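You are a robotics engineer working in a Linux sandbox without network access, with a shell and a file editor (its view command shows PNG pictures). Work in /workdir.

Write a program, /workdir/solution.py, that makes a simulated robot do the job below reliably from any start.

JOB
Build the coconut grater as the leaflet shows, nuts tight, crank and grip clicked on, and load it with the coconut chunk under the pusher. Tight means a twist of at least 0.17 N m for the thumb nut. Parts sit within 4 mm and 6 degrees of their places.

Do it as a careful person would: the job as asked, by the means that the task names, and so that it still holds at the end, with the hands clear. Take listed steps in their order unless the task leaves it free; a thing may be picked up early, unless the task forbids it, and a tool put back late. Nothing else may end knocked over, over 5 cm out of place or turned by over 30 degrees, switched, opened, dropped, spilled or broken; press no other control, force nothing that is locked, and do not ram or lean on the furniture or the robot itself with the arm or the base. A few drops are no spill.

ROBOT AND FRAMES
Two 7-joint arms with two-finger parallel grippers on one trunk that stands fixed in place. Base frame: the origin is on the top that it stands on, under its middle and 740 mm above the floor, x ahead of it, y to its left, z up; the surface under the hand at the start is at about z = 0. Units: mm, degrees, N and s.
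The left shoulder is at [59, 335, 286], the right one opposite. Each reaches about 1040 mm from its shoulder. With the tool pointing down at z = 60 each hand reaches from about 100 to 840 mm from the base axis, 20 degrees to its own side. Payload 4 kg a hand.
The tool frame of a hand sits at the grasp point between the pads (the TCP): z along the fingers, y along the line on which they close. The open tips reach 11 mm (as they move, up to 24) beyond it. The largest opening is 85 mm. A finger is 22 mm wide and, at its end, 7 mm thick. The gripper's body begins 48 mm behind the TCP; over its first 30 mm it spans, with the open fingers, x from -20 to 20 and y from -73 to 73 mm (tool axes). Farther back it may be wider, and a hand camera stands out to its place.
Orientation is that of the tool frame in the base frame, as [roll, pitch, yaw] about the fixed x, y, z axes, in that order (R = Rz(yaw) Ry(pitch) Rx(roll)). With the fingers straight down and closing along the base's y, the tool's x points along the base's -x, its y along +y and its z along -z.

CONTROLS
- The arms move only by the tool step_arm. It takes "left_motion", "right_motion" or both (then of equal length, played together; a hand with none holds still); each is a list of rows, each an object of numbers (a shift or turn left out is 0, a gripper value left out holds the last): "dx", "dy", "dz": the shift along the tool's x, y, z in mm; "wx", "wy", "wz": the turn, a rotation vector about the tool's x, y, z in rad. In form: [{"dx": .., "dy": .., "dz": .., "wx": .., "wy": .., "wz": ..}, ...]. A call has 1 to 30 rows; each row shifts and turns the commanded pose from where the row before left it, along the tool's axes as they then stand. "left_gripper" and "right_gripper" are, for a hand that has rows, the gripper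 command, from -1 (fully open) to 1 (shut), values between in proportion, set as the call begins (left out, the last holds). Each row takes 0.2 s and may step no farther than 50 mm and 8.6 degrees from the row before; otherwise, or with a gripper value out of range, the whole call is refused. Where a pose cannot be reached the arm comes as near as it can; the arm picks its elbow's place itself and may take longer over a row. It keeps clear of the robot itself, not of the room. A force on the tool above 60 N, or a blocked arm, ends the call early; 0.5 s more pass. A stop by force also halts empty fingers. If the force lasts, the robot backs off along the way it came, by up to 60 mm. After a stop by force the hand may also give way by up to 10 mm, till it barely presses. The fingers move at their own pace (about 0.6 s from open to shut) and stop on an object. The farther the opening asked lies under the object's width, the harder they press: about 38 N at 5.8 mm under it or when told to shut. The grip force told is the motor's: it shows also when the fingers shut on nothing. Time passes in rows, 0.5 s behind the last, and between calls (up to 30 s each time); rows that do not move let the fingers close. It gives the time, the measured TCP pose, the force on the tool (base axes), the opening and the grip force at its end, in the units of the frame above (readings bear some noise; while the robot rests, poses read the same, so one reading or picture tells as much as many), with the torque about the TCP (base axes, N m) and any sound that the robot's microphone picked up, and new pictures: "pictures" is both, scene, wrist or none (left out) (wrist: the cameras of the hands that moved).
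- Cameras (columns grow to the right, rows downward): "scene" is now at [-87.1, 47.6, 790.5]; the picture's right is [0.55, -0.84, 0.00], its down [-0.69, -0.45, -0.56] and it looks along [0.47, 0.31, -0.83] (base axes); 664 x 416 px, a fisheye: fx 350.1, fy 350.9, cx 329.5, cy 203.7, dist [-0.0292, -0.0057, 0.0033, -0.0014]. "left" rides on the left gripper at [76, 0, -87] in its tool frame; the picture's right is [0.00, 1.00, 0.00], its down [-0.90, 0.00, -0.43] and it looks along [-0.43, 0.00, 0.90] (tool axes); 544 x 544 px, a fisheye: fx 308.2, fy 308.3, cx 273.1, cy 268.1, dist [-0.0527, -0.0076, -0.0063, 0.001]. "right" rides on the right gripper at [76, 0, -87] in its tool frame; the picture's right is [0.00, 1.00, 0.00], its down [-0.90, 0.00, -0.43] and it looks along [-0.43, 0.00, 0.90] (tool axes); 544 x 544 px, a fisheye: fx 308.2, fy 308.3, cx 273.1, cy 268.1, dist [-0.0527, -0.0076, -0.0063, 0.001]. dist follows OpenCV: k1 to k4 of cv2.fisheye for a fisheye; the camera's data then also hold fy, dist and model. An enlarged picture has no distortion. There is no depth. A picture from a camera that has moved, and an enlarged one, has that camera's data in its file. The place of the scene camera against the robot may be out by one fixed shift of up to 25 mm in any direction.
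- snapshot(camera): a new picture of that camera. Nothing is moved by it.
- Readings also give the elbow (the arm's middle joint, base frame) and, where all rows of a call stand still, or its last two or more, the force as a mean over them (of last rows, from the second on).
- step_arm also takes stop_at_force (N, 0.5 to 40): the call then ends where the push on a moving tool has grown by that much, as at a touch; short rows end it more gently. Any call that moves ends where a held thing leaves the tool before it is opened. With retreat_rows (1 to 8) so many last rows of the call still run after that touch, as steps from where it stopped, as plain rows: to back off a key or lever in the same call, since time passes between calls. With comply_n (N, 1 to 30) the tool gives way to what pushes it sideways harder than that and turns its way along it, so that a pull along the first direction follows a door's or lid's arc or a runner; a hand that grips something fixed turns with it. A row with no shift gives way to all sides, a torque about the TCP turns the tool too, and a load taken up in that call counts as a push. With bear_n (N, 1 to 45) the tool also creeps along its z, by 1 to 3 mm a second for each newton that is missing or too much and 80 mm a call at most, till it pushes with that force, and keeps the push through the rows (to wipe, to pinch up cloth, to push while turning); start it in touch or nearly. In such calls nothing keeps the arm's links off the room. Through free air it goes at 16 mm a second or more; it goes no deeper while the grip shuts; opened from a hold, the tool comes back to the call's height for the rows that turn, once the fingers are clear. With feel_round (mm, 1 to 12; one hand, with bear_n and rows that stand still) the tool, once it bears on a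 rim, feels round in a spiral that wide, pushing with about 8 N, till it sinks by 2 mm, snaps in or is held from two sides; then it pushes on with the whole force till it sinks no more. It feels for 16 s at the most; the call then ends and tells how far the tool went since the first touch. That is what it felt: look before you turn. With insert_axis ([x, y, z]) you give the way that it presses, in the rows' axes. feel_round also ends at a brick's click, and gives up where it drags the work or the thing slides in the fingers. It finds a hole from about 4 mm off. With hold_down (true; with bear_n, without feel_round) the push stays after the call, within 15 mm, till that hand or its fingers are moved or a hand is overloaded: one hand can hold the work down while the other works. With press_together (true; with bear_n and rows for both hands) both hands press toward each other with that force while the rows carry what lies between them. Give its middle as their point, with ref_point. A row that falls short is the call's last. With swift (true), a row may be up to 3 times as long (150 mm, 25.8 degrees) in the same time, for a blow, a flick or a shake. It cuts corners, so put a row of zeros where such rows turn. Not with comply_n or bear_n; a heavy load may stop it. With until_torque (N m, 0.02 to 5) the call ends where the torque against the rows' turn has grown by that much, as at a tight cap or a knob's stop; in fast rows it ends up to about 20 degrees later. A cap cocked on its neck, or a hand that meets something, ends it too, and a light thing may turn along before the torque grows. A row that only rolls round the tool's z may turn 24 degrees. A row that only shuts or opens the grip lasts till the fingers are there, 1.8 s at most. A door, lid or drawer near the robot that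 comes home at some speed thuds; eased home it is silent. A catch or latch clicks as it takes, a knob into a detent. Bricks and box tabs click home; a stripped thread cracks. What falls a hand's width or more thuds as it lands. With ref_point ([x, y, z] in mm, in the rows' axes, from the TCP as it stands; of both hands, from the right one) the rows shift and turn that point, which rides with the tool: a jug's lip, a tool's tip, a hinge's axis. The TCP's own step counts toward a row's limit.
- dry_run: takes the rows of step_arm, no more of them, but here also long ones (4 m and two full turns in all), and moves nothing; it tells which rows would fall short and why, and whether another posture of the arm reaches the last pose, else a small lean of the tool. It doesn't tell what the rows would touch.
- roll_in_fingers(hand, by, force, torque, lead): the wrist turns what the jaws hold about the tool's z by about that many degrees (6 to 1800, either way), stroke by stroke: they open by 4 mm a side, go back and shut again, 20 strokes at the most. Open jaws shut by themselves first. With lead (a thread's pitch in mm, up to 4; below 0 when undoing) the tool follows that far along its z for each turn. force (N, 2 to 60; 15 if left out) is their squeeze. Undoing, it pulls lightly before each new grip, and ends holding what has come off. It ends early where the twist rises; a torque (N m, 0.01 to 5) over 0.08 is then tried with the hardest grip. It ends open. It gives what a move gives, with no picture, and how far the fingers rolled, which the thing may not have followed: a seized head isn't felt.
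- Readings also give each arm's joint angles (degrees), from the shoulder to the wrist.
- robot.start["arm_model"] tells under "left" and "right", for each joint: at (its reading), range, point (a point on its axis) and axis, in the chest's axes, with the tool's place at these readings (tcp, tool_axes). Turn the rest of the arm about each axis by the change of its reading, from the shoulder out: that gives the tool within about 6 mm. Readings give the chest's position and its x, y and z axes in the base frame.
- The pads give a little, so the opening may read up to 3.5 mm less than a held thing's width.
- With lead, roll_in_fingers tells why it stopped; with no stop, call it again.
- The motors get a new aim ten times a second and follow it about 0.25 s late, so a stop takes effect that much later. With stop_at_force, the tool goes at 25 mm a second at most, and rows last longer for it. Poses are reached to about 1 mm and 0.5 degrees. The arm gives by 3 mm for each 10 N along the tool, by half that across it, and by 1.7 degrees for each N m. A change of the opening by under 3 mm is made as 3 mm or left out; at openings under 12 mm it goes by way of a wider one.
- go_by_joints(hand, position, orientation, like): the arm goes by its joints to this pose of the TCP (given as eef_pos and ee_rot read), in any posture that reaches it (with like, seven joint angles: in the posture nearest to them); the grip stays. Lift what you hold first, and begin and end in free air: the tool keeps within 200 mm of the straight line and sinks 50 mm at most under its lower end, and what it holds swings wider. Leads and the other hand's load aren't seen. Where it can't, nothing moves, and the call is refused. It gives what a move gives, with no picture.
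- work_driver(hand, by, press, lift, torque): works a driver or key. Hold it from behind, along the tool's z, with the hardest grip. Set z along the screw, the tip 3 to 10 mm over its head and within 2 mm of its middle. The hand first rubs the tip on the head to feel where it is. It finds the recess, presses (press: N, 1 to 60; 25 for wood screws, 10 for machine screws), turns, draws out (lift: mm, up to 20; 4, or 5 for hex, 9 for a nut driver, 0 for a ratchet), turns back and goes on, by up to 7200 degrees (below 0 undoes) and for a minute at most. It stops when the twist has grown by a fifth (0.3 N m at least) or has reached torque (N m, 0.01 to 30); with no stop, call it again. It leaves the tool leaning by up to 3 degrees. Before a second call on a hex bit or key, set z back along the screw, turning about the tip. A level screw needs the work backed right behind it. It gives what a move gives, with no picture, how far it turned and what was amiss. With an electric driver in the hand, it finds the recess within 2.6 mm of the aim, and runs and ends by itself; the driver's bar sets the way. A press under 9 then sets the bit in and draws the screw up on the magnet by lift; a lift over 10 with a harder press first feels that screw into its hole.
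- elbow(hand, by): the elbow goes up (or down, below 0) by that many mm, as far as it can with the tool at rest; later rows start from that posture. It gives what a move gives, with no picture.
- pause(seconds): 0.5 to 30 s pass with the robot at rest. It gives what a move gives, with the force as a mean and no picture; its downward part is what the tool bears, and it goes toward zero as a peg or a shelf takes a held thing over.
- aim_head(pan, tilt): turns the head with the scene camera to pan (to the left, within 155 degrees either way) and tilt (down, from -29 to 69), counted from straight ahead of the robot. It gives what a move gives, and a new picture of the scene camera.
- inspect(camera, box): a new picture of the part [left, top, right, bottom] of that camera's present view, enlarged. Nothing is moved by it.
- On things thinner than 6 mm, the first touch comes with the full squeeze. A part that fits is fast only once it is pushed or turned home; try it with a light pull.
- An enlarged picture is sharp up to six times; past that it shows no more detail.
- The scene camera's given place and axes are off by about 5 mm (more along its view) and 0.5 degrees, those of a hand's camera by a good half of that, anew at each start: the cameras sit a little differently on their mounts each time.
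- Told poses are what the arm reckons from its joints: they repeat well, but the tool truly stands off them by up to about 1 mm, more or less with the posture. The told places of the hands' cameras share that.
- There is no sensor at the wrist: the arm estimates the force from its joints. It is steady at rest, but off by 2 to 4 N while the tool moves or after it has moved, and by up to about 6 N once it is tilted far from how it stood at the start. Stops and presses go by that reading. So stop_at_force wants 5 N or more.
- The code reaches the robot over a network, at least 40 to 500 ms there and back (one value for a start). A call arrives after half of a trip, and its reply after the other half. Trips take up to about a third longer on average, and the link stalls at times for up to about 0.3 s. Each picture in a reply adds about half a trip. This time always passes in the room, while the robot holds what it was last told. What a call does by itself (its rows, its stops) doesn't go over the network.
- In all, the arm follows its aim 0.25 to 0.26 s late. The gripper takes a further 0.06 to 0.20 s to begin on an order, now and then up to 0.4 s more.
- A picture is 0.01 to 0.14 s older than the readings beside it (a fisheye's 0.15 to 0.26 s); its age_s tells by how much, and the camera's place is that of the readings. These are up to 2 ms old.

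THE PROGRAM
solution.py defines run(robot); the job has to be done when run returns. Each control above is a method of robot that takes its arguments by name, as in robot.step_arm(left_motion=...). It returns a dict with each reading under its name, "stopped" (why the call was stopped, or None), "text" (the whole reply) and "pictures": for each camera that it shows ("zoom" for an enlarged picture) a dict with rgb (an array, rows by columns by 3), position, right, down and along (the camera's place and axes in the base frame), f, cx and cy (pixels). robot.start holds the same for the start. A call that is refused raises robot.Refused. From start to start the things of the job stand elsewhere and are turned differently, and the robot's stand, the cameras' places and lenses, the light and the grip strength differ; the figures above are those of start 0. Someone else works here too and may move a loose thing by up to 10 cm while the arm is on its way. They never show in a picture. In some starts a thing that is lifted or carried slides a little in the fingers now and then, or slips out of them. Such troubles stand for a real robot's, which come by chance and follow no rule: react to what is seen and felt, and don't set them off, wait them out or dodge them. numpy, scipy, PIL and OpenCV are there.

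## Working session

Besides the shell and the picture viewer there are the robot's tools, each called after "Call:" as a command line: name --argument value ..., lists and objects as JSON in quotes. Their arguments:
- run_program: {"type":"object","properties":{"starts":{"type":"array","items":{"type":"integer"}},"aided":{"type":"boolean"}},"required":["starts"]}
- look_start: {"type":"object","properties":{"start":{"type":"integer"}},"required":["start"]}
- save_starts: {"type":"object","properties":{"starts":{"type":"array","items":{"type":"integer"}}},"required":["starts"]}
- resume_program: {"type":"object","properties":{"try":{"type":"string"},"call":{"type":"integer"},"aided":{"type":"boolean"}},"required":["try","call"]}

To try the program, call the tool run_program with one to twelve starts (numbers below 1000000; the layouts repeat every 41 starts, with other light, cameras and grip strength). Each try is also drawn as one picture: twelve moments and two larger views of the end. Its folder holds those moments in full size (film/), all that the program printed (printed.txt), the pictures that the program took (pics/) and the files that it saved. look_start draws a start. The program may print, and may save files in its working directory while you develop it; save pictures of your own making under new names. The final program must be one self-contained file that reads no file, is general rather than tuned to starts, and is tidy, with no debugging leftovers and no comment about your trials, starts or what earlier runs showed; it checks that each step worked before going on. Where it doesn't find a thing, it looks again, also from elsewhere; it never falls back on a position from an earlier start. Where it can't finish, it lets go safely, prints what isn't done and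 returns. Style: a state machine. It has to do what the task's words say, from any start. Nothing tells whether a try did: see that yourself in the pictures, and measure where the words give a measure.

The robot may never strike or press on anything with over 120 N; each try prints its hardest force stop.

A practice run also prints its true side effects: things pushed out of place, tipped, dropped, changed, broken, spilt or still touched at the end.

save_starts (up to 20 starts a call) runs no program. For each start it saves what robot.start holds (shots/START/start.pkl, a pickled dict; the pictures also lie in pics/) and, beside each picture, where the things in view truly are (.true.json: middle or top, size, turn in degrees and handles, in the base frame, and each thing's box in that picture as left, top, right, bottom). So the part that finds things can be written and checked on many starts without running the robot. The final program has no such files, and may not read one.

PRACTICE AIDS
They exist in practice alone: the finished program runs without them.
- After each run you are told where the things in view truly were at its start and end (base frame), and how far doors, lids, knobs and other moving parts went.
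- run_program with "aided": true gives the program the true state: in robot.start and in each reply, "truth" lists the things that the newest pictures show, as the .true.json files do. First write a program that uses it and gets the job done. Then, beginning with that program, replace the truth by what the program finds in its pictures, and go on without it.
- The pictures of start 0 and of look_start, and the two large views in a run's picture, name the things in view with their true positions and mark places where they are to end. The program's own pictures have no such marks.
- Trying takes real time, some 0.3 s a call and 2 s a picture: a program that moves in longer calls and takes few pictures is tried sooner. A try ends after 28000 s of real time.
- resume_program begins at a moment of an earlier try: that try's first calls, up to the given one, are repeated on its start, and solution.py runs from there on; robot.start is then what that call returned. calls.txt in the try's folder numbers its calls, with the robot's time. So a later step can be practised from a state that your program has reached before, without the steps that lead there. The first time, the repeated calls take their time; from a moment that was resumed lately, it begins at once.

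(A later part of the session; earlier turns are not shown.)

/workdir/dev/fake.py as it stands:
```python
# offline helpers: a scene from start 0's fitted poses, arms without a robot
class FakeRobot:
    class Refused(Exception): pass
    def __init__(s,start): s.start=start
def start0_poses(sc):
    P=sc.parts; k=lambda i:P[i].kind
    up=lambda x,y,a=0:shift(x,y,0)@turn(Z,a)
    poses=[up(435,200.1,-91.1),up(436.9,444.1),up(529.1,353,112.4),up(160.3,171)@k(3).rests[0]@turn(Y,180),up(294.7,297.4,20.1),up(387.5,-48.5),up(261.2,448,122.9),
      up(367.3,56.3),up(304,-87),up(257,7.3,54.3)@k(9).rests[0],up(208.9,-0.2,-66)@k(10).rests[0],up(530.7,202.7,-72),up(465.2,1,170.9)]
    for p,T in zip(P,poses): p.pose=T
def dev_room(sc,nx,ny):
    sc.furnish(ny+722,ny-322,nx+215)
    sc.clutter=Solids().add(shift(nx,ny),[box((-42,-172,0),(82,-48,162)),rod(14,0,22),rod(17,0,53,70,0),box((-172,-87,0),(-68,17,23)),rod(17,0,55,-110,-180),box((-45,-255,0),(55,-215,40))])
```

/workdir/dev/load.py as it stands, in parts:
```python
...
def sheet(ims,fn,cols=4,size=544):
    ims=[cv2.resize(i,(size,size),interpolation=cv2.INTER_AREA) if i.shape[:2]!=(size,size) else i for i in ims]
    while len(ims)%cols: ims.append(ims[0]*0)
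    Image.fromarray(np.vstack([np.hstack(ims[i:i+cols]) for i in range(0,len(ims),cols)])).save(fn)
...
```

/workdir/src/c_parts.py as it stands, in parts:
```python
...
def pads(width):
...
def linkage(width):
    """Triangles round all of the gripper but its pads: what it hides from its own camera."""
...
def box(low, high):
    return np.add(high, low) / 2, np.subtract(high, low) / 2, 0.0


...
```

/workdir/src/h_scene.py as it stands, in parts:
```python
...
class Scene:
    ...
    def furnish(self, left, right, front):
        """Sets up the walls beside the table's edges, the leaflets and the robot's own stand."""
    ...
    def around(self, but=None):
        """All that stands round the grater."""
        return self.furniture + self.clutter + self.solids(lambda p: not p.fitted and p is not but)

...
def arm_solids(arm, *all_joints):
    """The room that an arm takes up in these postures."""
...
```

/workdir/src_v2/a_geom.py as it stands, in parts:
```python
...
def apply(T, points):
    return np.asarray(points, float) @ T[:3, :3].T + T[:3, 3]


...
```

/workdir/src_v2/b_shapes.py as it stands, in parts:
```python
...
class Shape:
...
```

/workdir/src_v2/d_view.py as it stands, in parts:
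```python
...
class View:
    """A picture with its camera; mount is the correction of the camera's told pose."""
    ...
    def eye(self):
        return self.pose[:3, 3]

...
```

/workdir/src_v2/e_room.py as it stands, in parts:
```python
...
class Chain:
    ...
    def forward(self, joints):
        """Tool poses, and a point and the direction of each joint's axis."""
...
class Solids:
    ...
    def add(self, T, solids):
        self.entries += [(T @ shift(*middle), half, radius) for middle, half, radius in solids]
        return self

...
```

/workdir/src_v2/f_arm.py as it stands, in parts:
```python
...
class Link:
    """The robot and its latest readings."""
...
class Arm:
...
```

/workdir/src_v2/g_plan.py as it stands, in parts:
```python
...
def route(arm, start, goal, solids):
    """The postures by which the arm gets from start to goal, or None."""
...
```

Call:
run_program --starts '[1,4,9,10,12,14,19,21,22,25,26,27]' --aided true

```text
start 1: the program ran to its end; ended at 92 s after 77 calls; force stops 0; side effects: none; picture: runs/038_start1/film.png
truly, at the start (base frame, mm): green grater base middle [414.0, 63.0, 23.0], turned -166.0 degrees; white catch bowl middle [353.0, 243.0, 21.0], turned -175.0 degrees; square post middle [300.0, 346.0, 51.0], turned 13.0 degrees; lock pin middle [151.0, -42.0, 9.0], turned -177.0 degrees; drum cradle middle [181.0, 214.0, 35.0], turned 38.0 degrees; grater drum middle [355.0, -92.0, 46.0], turned -169.0 degrees; feed hood middle [245.0, 20.0, 39.0], turned -170.0 degrees; coconut chunk middle [250.0, 387.0, 12.0], turned 4.0 degrees; wooden pusher middle [123.0, -185.0, 35.0], turned -170.0 degrees; thumb nut middle [200.0, -121.0, 12.0], turned -80.0 degrees; thumb nut middle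 [471.0, -165.0, 12.0], turned -122.0 degrees; grater crank middle [384.0, -192.0, 11.0], turned -64.0 degrees; crank grip middle [456.0, 214.0, 11.0], turned 84.0 degrees; coconut grater leaflet middle [634.0, 130.0, 133.0], turned -90.0 degrees; rusty cone middle [400.0, -270.0, 26.0], turned -90.0 degrees; brass top nut middle [330.0, -270.0, 11.0], turned -90.0 degrees
truly, at the end (base frame, mm): green grater base middle [414.0, 63.0, 23.0], turned -166.0 degrees; white catch bowl middle [353.0, 243.0, 21.0], turned -175.0 degrees; square post middle [300.0, 346.0, 51.0], turned 13.0 degrees; lock pin middle [151.0, -42.0, 9.0], turned -177.0 degrees; drum cradle middle [181.0, 214.0, 35.0], turned 38.0 degrees; grater drum middle [355.0, -92.0, 46.0], turned -169.0 degrees; feed hood middle [245.0, 20.0, 39.0], turned -170.0 degrees; coconut chunk middle [250.0, 387.0, 12.0], turned 4.0 degrees; wooden pusher middle [123.0, -185.0, 35.0], turned -170.0 degrees; thumb nut middle [200.0, -121.0, 12.0], turned -80.0 degrees; thumb nut middle [471.0, -165.0, 12.0], turned -122.0 degrees; grater crank middle [384.0, -192.0, 11.0], turned -64.0 degrees; crank grip middle [456.0, 214.0, 11.0], turned 84.0 degrees; coconut grater leaflet middle [634.0, 130.0, 133.0], turned -90.0 degrees
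[0 0s] SURVEY 
[3 13s]   go right dq 51 t 3.6 off 6.4 [24.  4. -2. 71.  2. 92. 86.] 
[6 19s] True [0.6 4.9 4.3]
[8 19s] True [-2.2  1.5  1.4]
[11 26s] right 1.3 [159. 297.  20.]
[19 34s] left 1.4 [416. 297.  20.]
[25 37s] left 0.4 [416.  51.  20.]
[33 46s] left 0.5 [159.  51.  20.]
[39 52s] left 0.8 [ 159. -194.   20.]
[46 55s] left 0.5 [ 416. -194.   20.]
[55 63s] right 1.3 [ 416. -440.   20.]
[62 71s] right 0.3 [ 159. -440.   20.]
[69 80s] right 1.4 [245.  20.  39.]
[71 82s] right 0.5 [300. 346.  51.]
[76 91s]   go left dq 24 t 2.0 off 4.4 [  4.   3.  -4. 116. -13.  82. -47.] 
[76 91s] left 1.6 [181. 214.  35.]
[77 91s] end; cpu 4 s

start 4: the program ran to its end; ended at 104 s after 75 calls; force stops 0; side effects: none; picture: runs/038_start4/film.png
truly, at the start (base frame, mm): green grater base middle [380.0, 103.0, 23.0], turned -99.0 degrees; white catch bowl middle [443.0, 368.0, 21.0], turned -52.0 degrees; square post middle [492.0, 186.0, 51.0], turned 59.0 degrees; lock pin middle [113.0, 11.0, 9.0], turned 125.0 degrees; drum cradle middle [220.0, 270.0, 35.0], turned -57.0 degrees; grater drum middle [477.0, -56.0, 46.0], turned 115.0 degrees; feed hood middle [295.0, 450.0, 39.0], turned 88.0 degrees; coconut chunk middle [386.0, 262.0, 12.0], turned -153.0 degrees; wooden pusher middle [198.0, 46.0, 35.0], turned 12.0 degrees; thumb nut middle [173.0, 109.0, 12.0], turned -69.0 degrees; thumb nut middle [272.0, -161.0, 12.0], turned -31.0 degrees; grater crank middle [362.0, -114.0, 11.0], turned 123.0 degrees; crank grip middle [194.0, -149.0, 11.0], turned 92.0 degrees; rusty cone middle [400.0, -220.0, 26.0], turned -90.0 degrees; brass top nut middle [330.0, -220.0, 11.0], turned -90.0 degrees; coconut grater leaflet middle [634.0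, 180.0, 133.0], turned -90.0 degrees
truly, at the end (base frame, mm): green grater base middle [380.0, 103.0, 23.0], turned -99.0 degrees; white catch bowl middle [443.0, 368.0, 21.0], turned -52.0 degrees; square post middle [492.0, 186.0, 51.0], turned 59.0 degrees; lock pin middle [113.0, 11.0, 9.0], turned 125.0 degrees; drum cradle middle [220.0, 270.0, 35.0], turned -57.0 degrees; grater drum middle [477.0, -56.0, 46.0], turned 115.0 degrees; feed hood middle [295.0, 450.0, 39.0], turned 88.0 degrees; coconut chunk middle [386.0, 262.0, 12.0], turned -153.0 degrees; wooden pusher middle [198.0, 46.0, 35.0], turned 12.0 degrees; thumb nut middle [173.0, 109.0, 12.0], turned -69.0 degrees; thumb nut middle [272.0, -161.0, 12.0], turned -31.0 degrees; grater crank middle [362.0, -114.0, 11.0], turned 123.0 degrees; crank grip middle [194.0, -149.0, 11.0], turned 92.0 degrees; coconut grater leaflet middle [634.0, 180.0, 133.0], turned -90.0 degrees
[0 0s] SURVEY 
[7 21s] True [ 1.8 -0.4  1.4]
[9 21s] True [0.2 4.4 4. ]
[12 32s] left 0.6 [159. 347.  20.]
[17 40s]   go left dq 42 t 3.1 off 4.6 [ -6.  -3. -15.  93.   5.  86. -55.] 
[17 40s] left 0.4 [416. 347.  20.]
[24 48s]   go left dq 70 t 7.6 off 4.8 [  6.   2. -24.  88.  -0.  83.  15.] 
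[24 48s] left 0.3 [416. 101.  20.]
[31 56s] left 0.5 [159. 101.  20.]
[37 62s] left 0.8 [ 159. -144.   20.]
[46 68s] left 0.5 [ 416. -144.   20.]
[55 79s]   go right dq 47 t 3.4 off 4.4 [ -1.  -4.  -3.  95.   4.  85. -47.] 
[55 79s] right 1.3 [ 416. -390.   20.]
[62 88s] right 0.3 [ 159. -390.   20.]
[69 96s] right 1.4 [295. 450.  39.]
[72 101s] right 1.1 [492. 186.  51.]
[74 104s] right 0.7 [220. 270.  35.]
[75 104s] end; cpu 4 s

start 9: the program ran to its end; ended at 116 s after 89 calls; force stops 0; side effects: none; picture: runs/038_start9/film.png
truly, at the start (base frame, mm): green grater base middle [417.0, 136.0, 23.0], turned -11.0 degrees; white catch bowl middle [446.0, 320.0, 21.0], turned -109.0 degrees; square post middle [245.0, 276.0, 51.0], turned -48.0 degrees; lock pin middle [217.0, -51.0, 9.0], turned -180.0 degrees; drum cradle middle [135.0, 206.0, 35.0], turned 3.0 degrees; grater drum middle [437.0, -180.0, 46.0], turned -152.0 degrees; feed hood middle [260.0, 378.0, 39.0], turned -131.0 degrees; coconut chunk middle [264.0, 23.0, 12.0], turned 111.0 degrees; wooden pusher middle [413.0, -105.0, 35.0], turned -9.0 degrees; thumb nut middle [334.0, -72.0, 12.0], turned 131.0 degrees; thumb nut middle [380.0, 15.0, 12.0], turned 21.0 degrees; grater crank middle [260.0, 173.0, 11.0], turned -103.0 degrees; crank grip middle [283.0, -122.0, 11.0], turned -166.0 degrees; coconut grater leaflet middle [634.0, 130.0, 133.0], turned -90.0 degrees; rusty cone middle [400.0, -270.0, 26.0], turned -90.0 degrees; brass top nut middle [330.0, -270.0, 11.0], turned -90.0 degrees
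truly, at the end (base frame, mm): green grater base middle [417.0, 136.0, 23.0], turned -11.0 degrees; white catch bowl middle [446.0, 320.0, 21.0], turned -109.0 degrees; square post middle [245.0, 276.0, 51.0], turned -48.0 degrees; lock pin middle [217.0, -51.0, 9.0], turned -180.0 degrees; drum cradle middle [135.0, 206.0, 35.0], turned 3.0 degrees; grater drum middle [437.0, -180.0, 46.0], turned -152.0 degrees; feed hood middle [260.0, 378.0, 39.0], turned -131.0 degrees; coconut chunk middle [264.0, 23.0, 12.0], turned 111.0 degrees; wooden pusher middle [413.0, -105.0, 35.0], turned -9.0 degrees; thumb nut middle [334.0, -72.0, 12.0], turned 131.0 degrees; thumb nut middle [380.0, 15.0, 12.0], turned 21.0 degrees; grater crank middle [260.0, 173.0, 11.0], turned -103.0 degrees; crank grip middle [283.0, -122.0, 11.0], turned -166.0 degrees
[0 0s] SURVEY 
[7 16s]   go right dq 52 t 3.7 off 5.3 [22.  4. -6. 69.  3. 94. 85.] 
[10 22s] True [-0.3  0.3  5.7]
[12 22s] True [ 0.2  0.2 -1.1]
[15 29s] right 1.3 [159. 297.  20.]
[23 38s] left 1.4 [416. 297.  20.]
[30 42s] left 0.4 [416.  51.  20.]
[39 52s] left 0.4 [159.  51.  20.]
[47 58s] left 0.8 [ 159. -194.   20.]
[54 62s] left 0.5 [ 416. -194.   20.]
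[65 71s] right 1.3 [ 416. -440.   20.]
[72 79s] right 0.3 [ 159. -440.   20.]
[81 95s] right 2.3 [260. 378.  39.]
[85 108s] right 1.0 [245. 276.  51.]
[88 115s] right 1.0 [135. 206.  35.]
[89 115s] end; cpu 4 s

start 10: the program ran to its end; ended at 3 s after 2 calls; force stops 0; side effects: none; picture: runs/038_start10/film.png
truly, at the start (base frame, mm): green grater base middle [426.0, 280.0, 23.0], turned -79.0 degrees; white catch bowl middle [485.0, 497.0, 21.0], turned -174.0 degrees; square post middle [465.0, 94.0, 51.0], turned -87.0 degrees; lock pin middle [405.0, 53.0, 9.0], turned -11.0 degrees; drum cradle middle [380.0, 497.0, 35.0], turned -12.0 degrees; grater drum middle [137.0, 175.0, 46.0], turned -163.0 degrees; feed hood middle [185.0, 485.0, 39.0], turned 124.0 degrees; coconut chunk middle [367.0, 142.0, 12.0], turned -164.0 degrees; wooden pusher middle [239.0, 57.0, 35.0], turned 124.0 degrees; thumb nut middle [278.0, 130.0, 12.0], turned -86.0 degrees; thumb nut middle [473.0, 38.0, 12.0], turned -58.0 degrees; grater crank middle [240.0, 241.0, 11.0], turned -45.0 degrees; crank grip middle [323.0, 65.0, 11.0], turned -130.0 degrees; brass top nut middle [380.0, -120.0, 11.0], turned -90.0 degrees; rusty cone middle [450.0, -120.0, 26.0], turned -90.0 degrees; scrap tin middle [260.0, -155.0, 11.0], turned -90.0 degrees
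truly, at the end (base frame, mm): green grater base middle [426.0, 280.0, 23.0], turned -79.0 degrees; white catch bowl middle [485.0, 497.0, 21.0], turned -174.0 degrees; square post middle [465.0, 94.0, 51.0], turned -87.0 degrees; lock pin middle [405.0, 53.0, 9.0], turned -11.0 degrees; drum cradle middle [380.0, 497.0, 35.0], turned -12.0 degrees; grater drum middle [137.0, 175.0, 46.0], turned -163.0 degrees; feed hood middle [185.0, 485.0, 39.0], turned 124.0 degrees; coconut chunk middle [367.0, 142.0, 12.0], turned -164.0 degrees; wooden pusher middle [239.0, 57.0, 35.0], turned 124.0 degrees; thumb nut middle [278.0, 130.0, 12.0], turned -86.0 degrees; thumb nut middle [473.0, 38.0, 12.0], turned -58.0 degrees; grater crank middle [240.0, 241.0, 11.0], turned -45.0 degrees; crank grip middle [323.0, 65.0, 11.0], turned -130.0 degrees; brass top nut middle [380.0, -120.0, 11.0], turned -90.0 degrees; rusty cone middle [450.0, -120.0, 26.0], turned -90.0 degrees; scrap tin middle [260.0, -155.0, 11.0], turned -90.0 degrees
[0 0s] SURVEY 
[1 2s]   go left dq 23 t 2.4 off 5.5 [   9.    5.    7.   87.    1.   83. -137.] 
[1 2s] REFUSED go_by_joints it found no way there; nothing moved
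Traceback (most recent call last):
  File "solution.py", line 1501, in run
    else: job.run()
          ~~~~~~~^^
  File "solution.py", line 1296, in run
    state = getattr(self, state.name.lower())()
  File "solution.py", line 1479, in g
    return f(self)
  File "solution.py", line 1568, in survey
    for a in self.arms: self.park(a)
                        ~~~~~~~~~^^^
  File "solution.py", line 1317, in park
    raise Mishap(f'the {arm.side} arm finds no way to its rest')
<run_path>.Mishap: the left arm finds no way to its rest

[1 2s] end; cpu 0 s

start 12: the program ran to its end; ended at 103 s after 73 calls; force stops 0; side effects: none; picture: runs/038_start12/film.png
truly, at the start (base frame, mm): green grater base middle [427.0, 108.0, 23.0], turned -91.0 degrees; white catch bowl middle [455.0, 369.0, 21.0], turned -97.0 degrees; square post middle [167.0, 254.0, 51.0], turned 115.0 degrees; lock pin middle [237.0, 237.0, 9.0], turned 58.0 degrees; drum cradle middle [400.0, 272.0, 35.0], turned -85.0 degrees; grater drum middle [230.0, 83.0, 46.0], turned 47.0 degrees; feed hood middle [313.0, 383.0, 39.0], turned -94.0 degrees; coconut chunk middle [286.0, 150.0, 12.0], turned -177.0 degrees; wooden pusher middle [544.0, 51.0, 35.0], turned -9.0 degrees; thumb nut middle [329.0, 58.0, 12.0], turned -63.0 degrees; thumb nut middle [125.0, 100.0, 12.0], turned -174.0 degrees; grater crank middle [426.0, -93.0, 11.0], turned 77.0 degrees; crank grip middle [305.0, -81.0, 11.0], turned -170.0 degrees; brass top nut middle [380.0, -220.0, 11.0], turned -90.0 degrees; rusty cone middle [450.0, -220.0, 26.0], turned -90.0 degrees; coconut grater leaflet middle [684.0, 180.0, 133.0], turned -90.0 degrees
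truly, at the end (base frame, mm): green grater base middle [427.0, 108.0, 23.0], turned -91.0 degrees; white catch bowl middle [455.0, 369.0, 21.0], turned -97.0 degrees; square post middle [167.0, 254.0, 51.0], turned 115.0 degrees; lock pin middle [237.0, 237.0, 9.0], turned 58.0 degrees; drum cradle middle [400.0, 272.0, 35.0], turned -85.0 degrees; grater drum middle [230.0, 83.0, 46.0], turned 47.0 degrees; feed hood middle [313.0, 383.0, 39.0], turned -94.0 degrees; coconut chunk middle [286.0, 150.0, 12.0], turned -177.0 degrees; wooden pusher middle [544.0, 51.0, 35.0], turned -9.0 degrees; thumb nut middle [329.0, 58.0, 12.0], turned -63.0 degrees; thumb nut middle [125.0, 100.0, 12.0], turned -174.0 degrees; grater crank middle [426.0, -93.0, 11.0], turned 77.0 degrees; crank grip middle [305.0, -81.0, 11.0], turned -170.0 degrees; coconut grater leaflet middle [684.0, 180.0, 133.0], turned -90.0 degrees
[0 0s] SURVEY 
[8 21s] True [-0.4  0.6  4.1]
[10 21s] True [ 2.4  3.5 -1.2]
[13 31s] left 0.6 [171. 347.  20.]
[19 39s] left 0.5 [454. 347.  20.]
[24 45s] left 0.3 [454. 101.  20.]
[32 50s]   go left dq 42 t 5.6 off 5.1 [  6.  -1. -26.  91.  -4.  88.  59.] 
[33 54s] left 0.5 [171. 101.  20.]
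[41 59s] left 0.8 [ 171. -144.   20.]
[45 64s] left 0.5 [ 454. -144.   20.]
[54 74s] right 1.3 [ 454. -390.   20.]
[61 82s] right 0.4 [ 171. -390.   20.]
[66 89s] right 1.2 [313. 383.  39.]
[69 96s] right 0.9 [167. 254.  51.]
[72 103s] right 0.6 [400. 272.  35.]
[73 103s] end; cpu 4 s

start 14: the program ran to its end; ended at 90 s after 78 calls; force stops 0; side effects: none; picture: runs/038_start14/film.png
truly, at the start (base frame, mm): green grater base middle [451.0, 205.0, 23.0], turned -15.0 degrees; white catch bowl middle [429.0, 404.0, 21.0], turned -21.0 degrees; square post middle [525.0, 85.0, 51.0], turned -96.0 degrees; lock pin middle [180.0, 46.0, 9.0], turned 23.0 degrees; drum cradle middle [169.0, 196.0, 35.0], turned -104.0 degrees; grater drum middle [451.0, 62.0, 46.0], turned 173.0 degrees; feed hood middle [183.0, 346.0, 39.0], turned -11.0 degrees; coconut chunk middle [319.0, 455.0, 12.0], turned 173.0 degrees; wooden pusher middle [340.0, -1.0, 35.0], turned 19.0 degrees; thumb nut middle [312.0, 213.0, 12.0], turned -152.0 degrees; thumb nut middle [399.0, -19.0, 12.0], turned -156.0 degrees; grater crank middle [304.0, -122.0, 11.0], turned -161.0 degrees; crank grip middle [477.0, -140.0, 11.0], turned 173.0 degrees; rusty cone middle [450.0, -220.0, 26.0], turned -90.0 degrees; brass top nut middle [380.0, -220.0, 11.0], turned -90.0 degrees; coconut grater leaflet middle [684.0, 180.0, 133.0], turned -90.0 degrees
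truly, at the end (base frame, mm): green grater base middle [451.0, 205.0, 23.0], turned -15.0 degrees; white catch bowl middle [429.0, 404.0, 21.0], turned -21.0 degrees; square post middle [525.0, 85.0, 51.0], turned -96.0 degrees; lock pin middle [180.0, 46.0, 9.0], turned 23.0 degrees; drum cradle middle [169.0, 196.0, 35.0], turned -104.0 degrees; grater drum middle [451.0, 62.0, 46.0], turned 173.0 degrees; feed hood middle [183.0, 346.0, 39.0], turned -11.0 degrees; coconut chunk middle [319.0, 455.0, 12.0], turned 173.0 degrees; wooden pusher middle [340.0, -1.0, 35.0], turned 19.0 degrees; thumb nut middle [312.0, 213.0, 12.0], turned -152.0 degrees; thumb nut middle [399.0, -19.0, 12.0], turned -156.0 degrees; grater crank middle [304.0, -122.0, 11.0], turned -161.0 degrees; crank grip middle [477.0, -140.0, 11.0], turned 173.0 degrees; coconut grater leaflet middle [684.0, 180.0, 133.0], turned -90.0 degrees
[0 0s] SURVEY 
[9 20s] True [-1.   0.6 -4.3]
[11 20s] True [ 0.3 -1.1 -1.9]
[14 29s] left 0.6 [171. 347.  20.]
[21 35s] left 0.4 [454. 347.  20.]
[27 40s] left 0.3 [454. 101.  20.]
[35 44s]   go left dq 42 t 3.7 off 4.8 [  6.  -2. -25.  91.  -5.  88.  59.] 
[36 46s] left 0.5 [171. 101.  20.]
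[42 50s] left 0.8 [ 171. -144.   20.]
[47 54s] left 0.5 [ 454. -144.   20.]
[59 62s] right 1.3 [ 454. -390.   20.]
[66 69s] right 0.4 [ 171. -390.   20.]
[72 81s] left 1.7 [183. 346.  39.]
[75 87s] left 1.0 [525.  85.  51.]
[77 90s] left 0.6 [169. 196.  35.]
[78 90s] end; cpu 3 s

start 19: the program ran to its end; ended at 112 s after 78 calls; force stops 0; side effects: none; picture: runs/038_start19/film.png
truly, at the start (base frame, mm): green grater base middle [245.0, 39.0, 23.0], turned 97.0 degrees; white catch bowl middle [443.0, 308.0, 21.0], turned -83.0 degrees; square post middle [387.0, 118.0, 51.0], turned -104.0 degrees; lock pin middle [279.0, -118.0, 9.0], turned -80.0 degrees; drum cradle middle [333.0, 201.0, 35.0], turned -88.0 degrees; grater drum middle [465.0, -37.0, 46.0], turned 92.0 degrees; feed hood middle [194.0, 344.0, 39.0], turned 108.0 degrees; coconut chunk middle [234.0, 236.0, 12.0], turned -156.0 degrees; wooden pusher middle [106.0, 19.0, 35.0], turned -22.0 degrees; thumb nut middle [90.0, 131.0, 12.0], turned 93.0 degrees; thumb nut middle [493.0, 109.0, 12.0], turned -72.0 degrees; grater crank middle [366.0, -195.0, 11.0], turned -38.0 degrees; crank grip middle [133.0, -168.0, 11.0], turned 116.0 degrees; coconut grater leaflet middle [634.0, 130.0, 133.0], turned -90.0 degrees; rusty cone middle [400.0, -270.0, 26.0], turned -90.0 degrees; brass top nut middle [330.0, -270.0, 11.0], turned -90.0 degrees
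truly, at the end (base frame, mm): green grater base middle [245.0, 39.0, 23.0], turned 97.0 degrees; white catch bowl middle [443.0, 308.0, 21.0], turned -83.0 degrees; square post middle [387.0, 118.0, 51.0], turned -104.0 degrees; lock pin middle [279.0, -118.0, 9.0], turned -80.0 degrees; drum cradle middle [333.0, 201.0, 35.0], turned -88.0 degrees; grater drum middle [465.0, -37.0, 46.0], turned 92.0 degrees; feed hood middle [194.0, 344.0, 39.0], turned 108.0 degrees; coconut chunk middle [234.0, 236.0, 12.0], turned -156.0 degrees; wooden pusher middle [106.0, 19.0, 35.0], turned -22.0 degrees; thumb nut middle [90.0, 131.0, 12.0], turned 93.0 degrees; thumb nut middle [493.0, 109.0, 12.0], turned -72.0 degrees; grater crank middle [366.0, -195.0, 11.0], turned -38.0 degrees; crank grip middle [133.0, -168.0, 11.0], turned 116.0 degrees; coconut grater leaflet middle [634.0, 130.0, 133.0], turned -90.0 degrees
[0 0s] SURVEY 
[8 23s] True [-1.6  0.4 -2.2]
[10 23s] True [-2.6  0.4  3.8]
[13 32s] right 1.3 [159. 297.  20.]
[21 43s] left 1.4 [416. 297.  20.]
[28 49s] left 0.4 [416.  51.  20.]
[36 61s] left 0.5 [159.  51.  20.]
[43 69s] left 0.8 [ 159. -194.   20.]
[50 74s] left 0.5 [ 416. -194.   20.]
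[59 87s] right 1.3 [ 416. -440.   20.]
[66 96s] right 0.3 [ 159. -440.   20.]
[73 105s] right 1.6 [194. 344.  39.]
[75 108s] right 0.5 [387. 118.  51.]
[77 112s] right 0.7 [333. 201.  35.]
[78 112s] end; cpu 4 s

start 21: the program ran to its end; ended at 79 s after 75 calls; force stops 0; side effects: none; picture: runs/038_start21/film.png
truly, at the start (base frame, mm): green grater base middle [399.0, 103.0, 23.0], turned -98.0 degrees; white catch bowl middle [430.0, 305.0, 21.0], turned 60.0 degrees; square post middle [505.0, 83.0, 51.0], turned -86.0 degrees; lock pin middle [123.0, 51.0, 9.0], turned 96.0 degrees; drum cradle middle [286.0, 284.0, 35.0], turned -98.0 degrees; grater drum middle [148.0, 114.0, 46.0], turned -95.0 degrees; feed hood middle [125.0, 236.0, 39.0], turned -95.0 degrees; coconut chunk middle [153.0, 339.0, 12.0], turned -128.0 degrees; wooden pusher middle [255.0, -163.0, 35.0], turned -59.0 degrees; thumb nut middle [315.0, -157.0, 12.0], turned 12.0 degrees; thumb nut middle [313.0, -97.0, 12.0], turned -147.0 degrees; grater crank middle [273.0, 60.0, 11.0], turned 91.0 degrees; crank grip middle [383.0, -61.0, 11.0], turned 78.0 degrees; coconut grater leaflet middle [634.0, 130.0, 133.0], turned -90.0 degrees; rusty cone middle [400.0, -270.0, 26.0], turned -90.0 degrees; brass top nut middle [330.0, -270.0, 11.0], turned -90.0 degrees
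truly, at the end (base frame, mm): green grater base middle [399.0, 103.0, 23.0], turned -98.0 degrees; white catch bowl middle [430.0, 305.0, 21.0], turned 60.0 degrees; square post middle [505.0, 83.0, 51.0], turned -86.0 degrees; lock pin middle [123.0, 51.0, 9.0], turned 96.0 degrees; drum cradle middle [286.0, 284.0, 35.0], turned -98.0 degrees; grater drum middle [148.0, 114.0, 46.0], turned -95.0 degrees; feed hood middle [125.0, 236.0, 39.0], turned -95.0 degrees; coconut chunk middle [153.0, 339.0, 12.0], turned -128.0 degrees; wooden pusher middle [255.0, -163.0, 35.0], turned -59.0 degrees; thumb nut middle [315.0, -157.0, 12.0], turned 12.0 degrees; thumb nut middle [313.0, -97.0, 12.0], turned -147.0 degrees; grater crank middle [273.0, 60.0, 11.0], turned 91.0 degrees; crank grip middle [383.0, -61.0, 11.0], turned 78.0 degrees; coconut grater leaflet middle [634.0, 130.0, 133.0], turned -90.0 degrees
[0 0s] SURVEY 
[3 14s]   go right dq 71 t 4.4 off 4.1 [ -5.   2. -24.  74.   7.  88.  70.] 
[5 18s] True [-1.4  3.9 -5.3]
[7 18s] True [ 0.1  2.5 -1.2]
[10 24s] right 1.3 [159. 297.  20.]
[18 32s] left 1.4 [416. 297.  20.]
[23 34s] left 0.4 [416.  51.  20.]
[31 43s] left 0.5 [159.  51.  20.]
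[38 48s] left 0.8 [ 159. -194.   20.]
[45 51s] left 0.5 [ 416. -194.   20.]
[55 59s] right 1.3 [ 416. -440.   20.]
[62 66s] right 0.3 [ 159. -440.   20.]
[69 72s] right 1.8 [125. 236.  39.]
[71 74s] right 1.0 [505.  83.  51.]
[74 79s] right 0.9 [286. 284.  35.]
[75 79s] end; cpu 3 s

start 22: the program ran to its end; ended at 115 s after 75 calls; force stops 0; side effects: none; picture: runs/038_start22/film.png
truly, at the start (base frame, mm): green grater base middle [438.0, 191.0, 23.0], turned -105.0 degrees; white catch bowl middle [453.0, 472.0, 21.0], turned 97.0 degrees; square post middle [471.0, 383.0, 51.0], turned 94.0 degrees; lock pin middle [75.0, 101.0, 9.0], turned 34.0 degrees; drum cradle middle [240.0, 286.0, 35.0], turned -88.0 degrees; grater drum middle [354.0, 0.0, 46.0], turned -135.0 degrees; feed hood middle [284.0, 428.0, 39.0], turned 94.0 degrees; coconut chunk middle [524.0, 385.0, 12.0], turned -177.0 degrees; wooden pusher middle [416.0, -78.0, 35.0], turned 90.0 degrees; thumb nut middle [323.0, 169.0, 12.0], turned 108.0 degrees; thumb nut middle [428.0, -8.0, 12.0], turned 4.0 degrees; grater crank middle [252.0, 178.0, 11.0], turned 93.0 degrees; crank grip middle [176.0, 175.0, 11.0], turned 32.0 degrees; rusty cone middle [450.0, -170.0, 26.0], turned -90.0 degrees; brass top nut middle [380.0, -170.0, 11.0], turned -90.0 degrees; scrap tin middle [260.0, -205.0, 11.0], turned -90.0 degrees
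truly, at the end (base frame, mm): green grater base middle [438.0, 191.0, 23.0], turned -105.0 degrees; white catch bowl middle [453.0, 472.0, 21.0], turned 97.0 degrees; square post middle [471.0, 383.0, 51.0], turned 94.0 degrees; lock pin middle [75.0, 101.0, 9.0], turned 34.0 degrees; drum cradle middle [240.0, 286.0, 35.0], turned -88.0 degrees; grater drum middle [354.0, 0.0, 46.0], turned -135.0 degrees; feed hood middle [284.0, 428.0, 39.0], turned 94.0 degrees; coconut chunk middle [524.0, 385.0, 12.0], turned -177.0 degrees; wooden pusher middle [416.0, -78.0, 35.0], turned 90.0 degrees; thumb nut middle [323.0, 169.0, 12.0], turned 108.0 degrees; thumb nut middle [428.0, -8.0, 12.0], turned 4.0 degrees; grater crank middle [252.0, 178.0, 11.0], turned 93.0 degrees; crank grip middle [176.0, 175.0, 11.0], turned 32.0 degrees; coconut grater leaflet middle [677.0, 217.0, 133.0], turned -89.0 degrees; brass top nut middle [380.0, -170.0, 11.0], turned -90.0 degrees; rusty cone middle [450.0, -170.0, 26.0], turned -90.0 degrees
[0 0s] SURVEY 
[1 2s]   go left dq 16 t 2.1 off 8.8 [  13.    3.    6.   90.    3.   81. -142.] 
[8 23s] True [-0.8  3.1 -3.5]
[10 23s] True [ 3.4 -3.   0.6]
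[13 33s] left 0.4 [171. 397.  20.]
[18 40s]   go left dq 45 t 3.2 off 4.4 [  5.   1.   5.  90.   5.  85. -46.] 
[18 40s] left 0.3 [454. 397.  20.]
[25 47s]   go left dq 72 t 6.8 off 6.6 [13.  4. -6. 87. -2. 84. 26.] 
[25 47s] left 0.3 [454. 151.  20.]
[33 57s]   go left dq 58 t 3.9 off 4.7 [ 23.  -5. -15.  95.  -5.  95. 142.] 
[33 57s] left 0.5 [171. 151.  20.]
[40 64s] left 0.7 [171. -94.  20.]
[44 67s] left 0.5 [454. -94.  20.]
[54 76s] right 1.2 [ 454. -340.   20.]
[62 88s] right 0.6 [ 171. -340.   20.]
[67 94s] right 1.3 [284. 428.  39.]
[71 106s] right 1.2 [471. 383.  51.]
[74 115s] right 0.8 [240. 286.  35.]
[75 115s] end; cpu 4 s

start 25: the program ran to its end; ended at 74 s after 72 calls; force stops 0; side effects: none; picture: runs/038_start25/film.png
truly, at the start (base frame, mm): green grater base middle [461.0, 293.0, 23.0], turned 91.0 degrees; white catch bowl middle [449.0, 547.0, 21.0], turned 85.0 degrees; square post middle [409.0, 444.0, 51.0], turned 119.0 degrees; lock pin middle [273.0, 463.0, 9.0], turned -76.0 degrees; drum cradle middle [344.0, 331.0, 35.0], turned -180.0 degrees; grater drum middle [238.0, 255.0, 46.0], turned -29.0 degrees; feed hood middle [278.0, 563.0, 39.0], turned -109.0 degrees; coconut chunk middle [259.0, 330.0, 12.0], turned 10.0 degrees; wooden pusher middle [391.0, 121.0, 35.0], turned 37.0 degrees; thumb nut middle [185.0, 413.0, 12.0], turned -56.0 degrees; thumb nut middle [348.0, 448.0, 12.0], turned -138.0 degrees; grater crank middle [241.0, 126.0, 11.0], turned 59.0 degrees; crank grip middle [86.0, 130.0, 11.0], turned 2.0 degrees; brass top nut middle [380.0, -70.0, 11.0], turned -90.0 degrees; rusty cone middle [450.0, -70.0, 26.0], turned -90.0 degrees; pimento mill middle [400.0, -180.0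, 81.0], turned -90.0 degrees
truly, at the end (base frame, mm): green grater base middle [461.0, 293.0, 23.0], turned 91.0 degrees; white catch bowl middle [449.0, 547.0, 21.0], turned 85.0 degrees; square post middle [409.0, 444.0, 51.0], turned 119.0 degrees; lock pin middle [273.0, 463.0, 9.0], turned -76.0 degrees; drum cradle middle [344.0, 331.0, 35.0], turned -180.0 degrees; grater drum middle [238.0, 255.0, 46.0], turned -29.0 degrees; feed hood middle [278.0, 563.0, 39.0], turned -109.0 degrees; coconut chunk middle [259.0, 330.0, 12.0], turned 10.0 degrees; wooden pusher middle [391.0, 121.0, 35.0], turned 37.0 degrees; thumb nut middle [185.0, 413.0, 12.0], turned -56.0 degrees; thumb nut middle [348.0, 448.0, 12.0], turned -138.0 degrees; grater crank middle [241.0, 126.0, 11.0], turned 59.0 degrees; crank grip middle [86.0, 130.0, 11.0], turned 2.0 degrees; coconut grater leaflet middle [660.0, 360.0, 133.0], turned -84.0 degrees
[0 0s] SURVEY 
[1 2s]   go left dq 24 t 2.3 off 5.9 [  -2.    3.   -2.   88.    4.   83. -135.] 
[8 21s] True [-2.  -0.4  1. ]
[10 21s] True [-1.8 -2.4 -2. ]
[13 29s] left 0.5 [171. 497.  20.]
[20 35s] left 0.4 [454. 497.  20.]
[29 40s]   go left dq 72 t 5.5 off 9.7 [-8.  1. -9. 90. -4. 84. 44.] 
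[29 40s] left 0.2 [454. 251.  20.]
[37 47s] left 0.4 [171. 251.  20.]
[45 51s]   go left dq 51 t 4.3 off 5.7 [ 29.   0. -25.  90.  -6.  88.  81.] 
[45 51s] left 0.7 [171.   6.  20.]
[50 54s] left 0.4 [454.   6.  20.]
[56 56s] left 1.3 [ 454. -240.   20.]
[61 59s] left 0.7 [ 171. -240.   20.]
[66 64s] left 1.9 [278. 563.  39.]
[68 67s] left 1.0 [409. 444.  51.]
[71 74s] left 0.8 [344. 331.  35.]
[72 74s] end; cpu 4 s

start 26: the program ran to its end; ended at 90 s after 76 calls; force stops 0; side effects: none; picture: runs/038_start26/film.png
truly, at the start (base frame, mm): green grater base middle [407.0, 88.0, 23.0], turned -85.0 degrees; white catch bowl middle [462.0, 366.0, 21.0], turned -92.0 degrees; square post middle [84.0, 229.0, 51.0], turned -47.0 degrees; lock pin middle [455.0, -83.0, 9.0], turned 178.0 degrees; drum cradle middle [358.0, 256.0, 35.0], turned -97.0 degrees; grater drum middle [87.0, 50.0, 46.0], turned 96.0 degrees; feed hood middle [328.0, 358.0, 39.0], turned 112.0 degrees; coconut chunk middle [204.0, 366.0, 12.0], turned -90.0 degrees; wooden pusher middle [248.0, 88.0, 35.0], turned 40.0 degrees; thumb nut middle [254.0, -150.0, 12.0], turned 154.0 degrees; thumb nut middle [336.0, -46.0, 12.0], turned 93.0 degrees; grater crank middle [218.0, -62.0, 11.0], turned 43.0 degrees; crank grip middle [195.0, -158.0, 11.0], turned 77.0 degrees; coconut grater leaflet middle [634.0, 130.0, 133.0], turned -90.0 degrees; rusty cone middle [400.0, -270.0, 26.0], turned -90.0 degrees; brass top nut middle [330.0, -270.0, 11.0], turned -90.0 degrees
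truly, at the end (base frame, mm): green grater base middle [407.0, 88.0, 23.0], turned -85.0 degrees; white catch bowl middle [462.0, 366.0, 21.0], turned -92.0 degrees; square post middle [84.0, 229.0, 51.0], turned -47.0 degrees; lock pin middle [455.0, -83.0, 9.0], turned 178.0 degrees; drum cradle middle [358.0, 256.0, 35.0], turned -97.0 degrees; grater drum middle [87.0, 50.0, 46.0], turned 96.0 degrees; feed hood middle [328.0, 358.0, 39.0], turned 112.0 degrees; coconut chunk middle [204.0, 366.0, 12.0], turned -90.0 degrees; wooden pusher middle [248.0, 88.0, 35.0], turned 40.0 degrees; thumb nut middle [254.0, -150.0, 12.0], turned 154.0 degrees; thumb nut middle [336.0, -46.0, 12.0], turned 93.0 degrees; grater crank middle [218.0, -62.0, 11.0], turned 43.0 degrees; crank grip middle [195.0, -158.0, 11.0], turned 77.0 degrees; coconut grater leaflet middle [634.0, 130.0, 133.0], turned -90.0 degrees
[0 0s] SURVEY 
[3 14s]   go right dq 72 t 4.4 off 5.1 [ -7.   2. -26.  76.   6.  88.  72.] 
[5 19s] True [1.  1.6 2.1]
[7 19s] True [ 1.2 -0.4  0.1]
[10 25s] right 1.3 [159. 297.  20.]
[18 33s] left 1.4 [416. 297.  20.]
[24 37s]   go left dq 15 t 3.7 off 4.0 [ 22.   6. -16.  85.   1.  83.   7.] 
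[24 37s] left 0.4 [416.  51.  20.]
[32 47s] left 0.5 [159.  51.  20.]
[40 52s] left 0.8 [ 159. -194.   20.]
[47 56s] left 0.5 [ 416. -194.   20.]
[56 64s] right 1.3 [ 416. -440.   20.]
[63 71s] right 0.3 [ 159. -440.   20.]
[70 77s] right 1.5 [328. 358.  39.]
[72 81s] right 0.6 [ 84. 229.  51.]
[75 89s] right 0.8 [358. 256.  35.]
[76 89s] end; cpu 4 s

start 27: the program ran to its end; ended at 76 s after 75 calls; force stops 0; side effects: none; picture: runs/038_start27/film.png
truly, at the start (base frame, mm): green grater base middle [370.0, 300.0, 23.0], turned -88.0 degrees; white catch bowl middle [417.0, 489.0, 21.0], turned 132.0 degrees; square post middle [478.0, 386.0, 51.0], turned -175.0 degrees; lock pin middle [39.0, 131.0, 9.0], turned 171.0 degrees; drum cradle middle [211.0, 291.0, 35.0], turned 120.0 degrees; grater drum middle [410.0, 141.0, 46.0], turned -23.0 degrees; feed hood middle [206.0, 525.0, 39.0], turned 143.0 degrees; coconut chunk middle [224.0, 140.0, 12.0], turned -2.0 degrees; wooden pusher middle [487.0, 280.0, 35.0], turned 174.0 degrees; thumb nut middle [81.0, 231.0, 12.0], turned -131.0 degrees; thumb nut middle [458.0, 31.0, 12.0], turned 81.0 degrees; grater crank middle [273.0, 44.0, 11.0], turned -47.0 degrees; crank grip middle [303.0, 162.0, 11.0], turned 142.0 degrees; rusty cone middle [400.0, -70.0, 26.0], turned -90.0 degrees; brass top nut middle [330.0, -70.0, 11.0], turned -90.0 degrees; pimento mill middle [350.0, -180.0, 81.0], turned -90.0 degrees
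truly, at the end (base frame, mm): green grater base middle [370.0, 300.0, 23.0], turned -88.0 degrees; white catch bowl middle [417.0, 489.0, 21.0], turned 132.0 degrees; square post middle [478.0, 386.0, 51.0], turned -175.0 degrees; lock pin middle [39.0, 131.0, 9.0], turned 171.0 degrees; drum cradle middle [211.0, 291.0, 35.0], turned 120.0 degrees; grater drum middle [410.0, 141.0, 46.0], turned -23.0 degrees; feed hood middle [206.0, 525.0, 39.0], turned 143.0 degrees; coconut chunk middle [224.0, 140.0, 12.0], turned -2.0 degrees; wooden pusher middle [487.0, 280.0, 35.0], turned 174.0 degrees; thumb nut middle [81.0, 231.0, 12.0], turned -131.0 degrees; thumb nut middle [458.0, 31.0, 12.0], turned 81.0 degrees; grater crank middle [273.0, 44.0, 11.0], turned -47.0 degrees; crank grip middle [303.0, 162.0, 11.0], turned 142.0 degrees; coconut grater leaflet middle [634.0, 330.0, 133.0], turned -90.0 degrees; brass top nut middle [330.0, -70.0, 11.0], turned -90.0 degrees; rusty cone middle [400.0, -70.0, 26.0], turned -90.0 degrees
[0 0s] SURVEY 
[1 2s]   go left dq 17 t 2.3 off 9.3 [  10.   -0.    4.   92.    5.   82. -141.] 
[8 22s] True [-1.3  1.5  6.2]
[10 22s] True [-1.8 -1.6 -1.6]
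[13 30s] left 0.5 [159. 497.  20.]
[17 35s] left 0.3 [416. 497.  20.]
[23 40s]   go left dq 71 t 5.3 off 5.4 [-3. -4. -4. 94. -5. 85. 45.] 
[23 40s] left 0.2 [416. 251.  20.]
[32 48s] left 0.3 [159. 251.  20.]
[39 52s]   go left dq 52 t 4.5 off 5.6 [ 30.  -0. -25.  91.  -7.  88.  80.] 
[39 52s] left 0.7 [159.   6.  20.]
[47 55s] left 0.4 [416.   6.  20.]
[56 58s] left 1.3 [ 416. -240.   20.]
[61 61s] left 0.8 [ 159. -240.   20.]
[69 69s] left 0.9 [206. 525.  39.]
[72 73s] left 1.0 [478. 386.  51.]
[74 76s] left 0.3 [211. 291.  35.]
[75 76s] end; cpu 4 s
```

```bash
cd /workdir; cat runs/038_start10/calls.txt; python3 - <<'E'
exec(open('/workdir/dev/load.py').read()); exec(open('/workdir/dev/fake.py').read())
for s in (10,22,25,27):
    st=pickle.load(open(f'shots/{s}/start.pkl','rb')); link=Link(FakeRobot(st)); arms=[Arm(link,'left'),Arm(link,'right')]
    print(s,[(st[h+'_eef_pos'],st[h+'_joint angles'],st[h+'_elbow']) for h in('left','right')])
    sc=Scene(); sc.furnish(450,-420,490); sc.clutter.add(np.eye(4),[box((0,-900,0),(700,900,170))])
    a=arms[0]; r=route(a,a.joints,a.rest,sc.around()+arm_solids(arms[1],arms[1].joints))
    for q in r: print('   ',np.degrees(q).round(),a.chain.forward(q[None])[0][0][:3,3])
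print(np.degrees(a.chain.limits))
E
cat > dev/load2.py <<'E'
def view2(fn):
    d=pickle.load(open(fn,'rb')); v=View.__new__(View); vars(v).update(d); v.rgb=cv2.imdecode(d['jpg'],1); v.cache={}
    w=round(d['width'])
    if w not in _S: _S[w]=np.concatenate([linkage(w),Shape(pads(w)).triangles])
    v.screens=apply(d['tool'],_S[w]); return v
_S={}
RUNS=[d for d in sorted(glob.glob('/workdir/runs/038_*')) if os.path.exists(d+'/truth.pkl')]
E
python3 - <<'E'
exec(open('/workdir/dev/load.py').read()); exec(open('/workdir/dev/load2.py').read())
sheet([view2(f'{d}/W_rest_{h}.pkl').rgb for d in RUNS for h in('left','right')],'pics/a.jpg',6,330)
print(RUNS)
E
```

```text
1 2.4 s go_by_joints
10 [([430.6, 505.0, 351.0], [-3.2, 13.9, 29.5, 83.8, -6.8, 84.1, -147.3], [163.9, 342.0, 692.9]), ([372.6, 51.5, 246.0], [50.1, 27.8, -0.7, 81.3, 0.3, 70.9, 129.2], [189.8, -183.1, 658.1])]
    [  12.   -4.  -27.   90.   10.   81. -129.] [360.   148.59 430.01]
    [ -0. -15.   0.  68.   0.  92.   0.] [379.88 328.88 627.9 ]
22 [([418.8, 466.3, 341.7], [-3.3, 10.1, 21.7, 89.4, -3.7, 81.3, -154.8], [136.1, 340.0, 699.9]), ([375.5, 0.9, 309.6], [45.9, 20.8, -0.5, 80.2, 0.3, 79.1, 133.8], [168.1, -225.9, 679.0])]
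    [  12.   -4.  -26.   90.   10.   81. -129.] [360.   148.55 430.  ]
    [ -0. -15.   0.  68.   0.  92.   0.] [379.8  328.84 627.9 ]
25 [([369.8, 556.7, 352.0], [-18.3, 9.8, 22.2, 87.9, -3.7, 83.0, -139.3], [127.9, 359.0, 699.9]), ([372.9, 49.5, 271.0], [51.5, 26.5, 1.9, 78.5, -1.0, 74.9, 130.4], [181.0, -185.9, 662.2])]
    [   3.   -3.  -38.   89.   12.   83. -131.] [360.   148.41 430.  ]
    [ -0. -15.   0.  68.   0.  92.   0.] [379.57 328.48 627.92]
27 [([365.7, 483.0, 350.8], [-6.9, 3.9, 21.7, 94.6, -1.5, 81.8, -151.2], [90.1, 338.9, 704.8]), ([375.3, 27.9, 295.5], [48.7, 23.8, 0.3, 78.3, -0.1, 78.0, 131.6], [175.9, -205.7, 671.0])]
    [   9.   -4.  -31.   89.   11.   82. -130.] [360.   148.55 430.  ]
    [ -0. -15.   0.  68.   0.  92.   0.] [379.71 328.76 627.83]
[[-175.  175.]
 [-126.  126.]
 [-175.  175.]
 [   2.  145.]
 [-175.  175.]
 [-117.  117.]
 [-175.  175.]]
['/workdir/runs/038_start1', '/workdir/runs/038_start12', '/workdir/runs/038_start14', '/workdir/runs/038_start19', '/workdir/runs/038_start21', '/workdir/runs/038_start22', '/workdir/runs/038_start25', '/workdir/runs/038_start26', '/workdir/runs/038_start27', '/workdir/runs/038_start4', '/workdir/runs/038_start9']
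```

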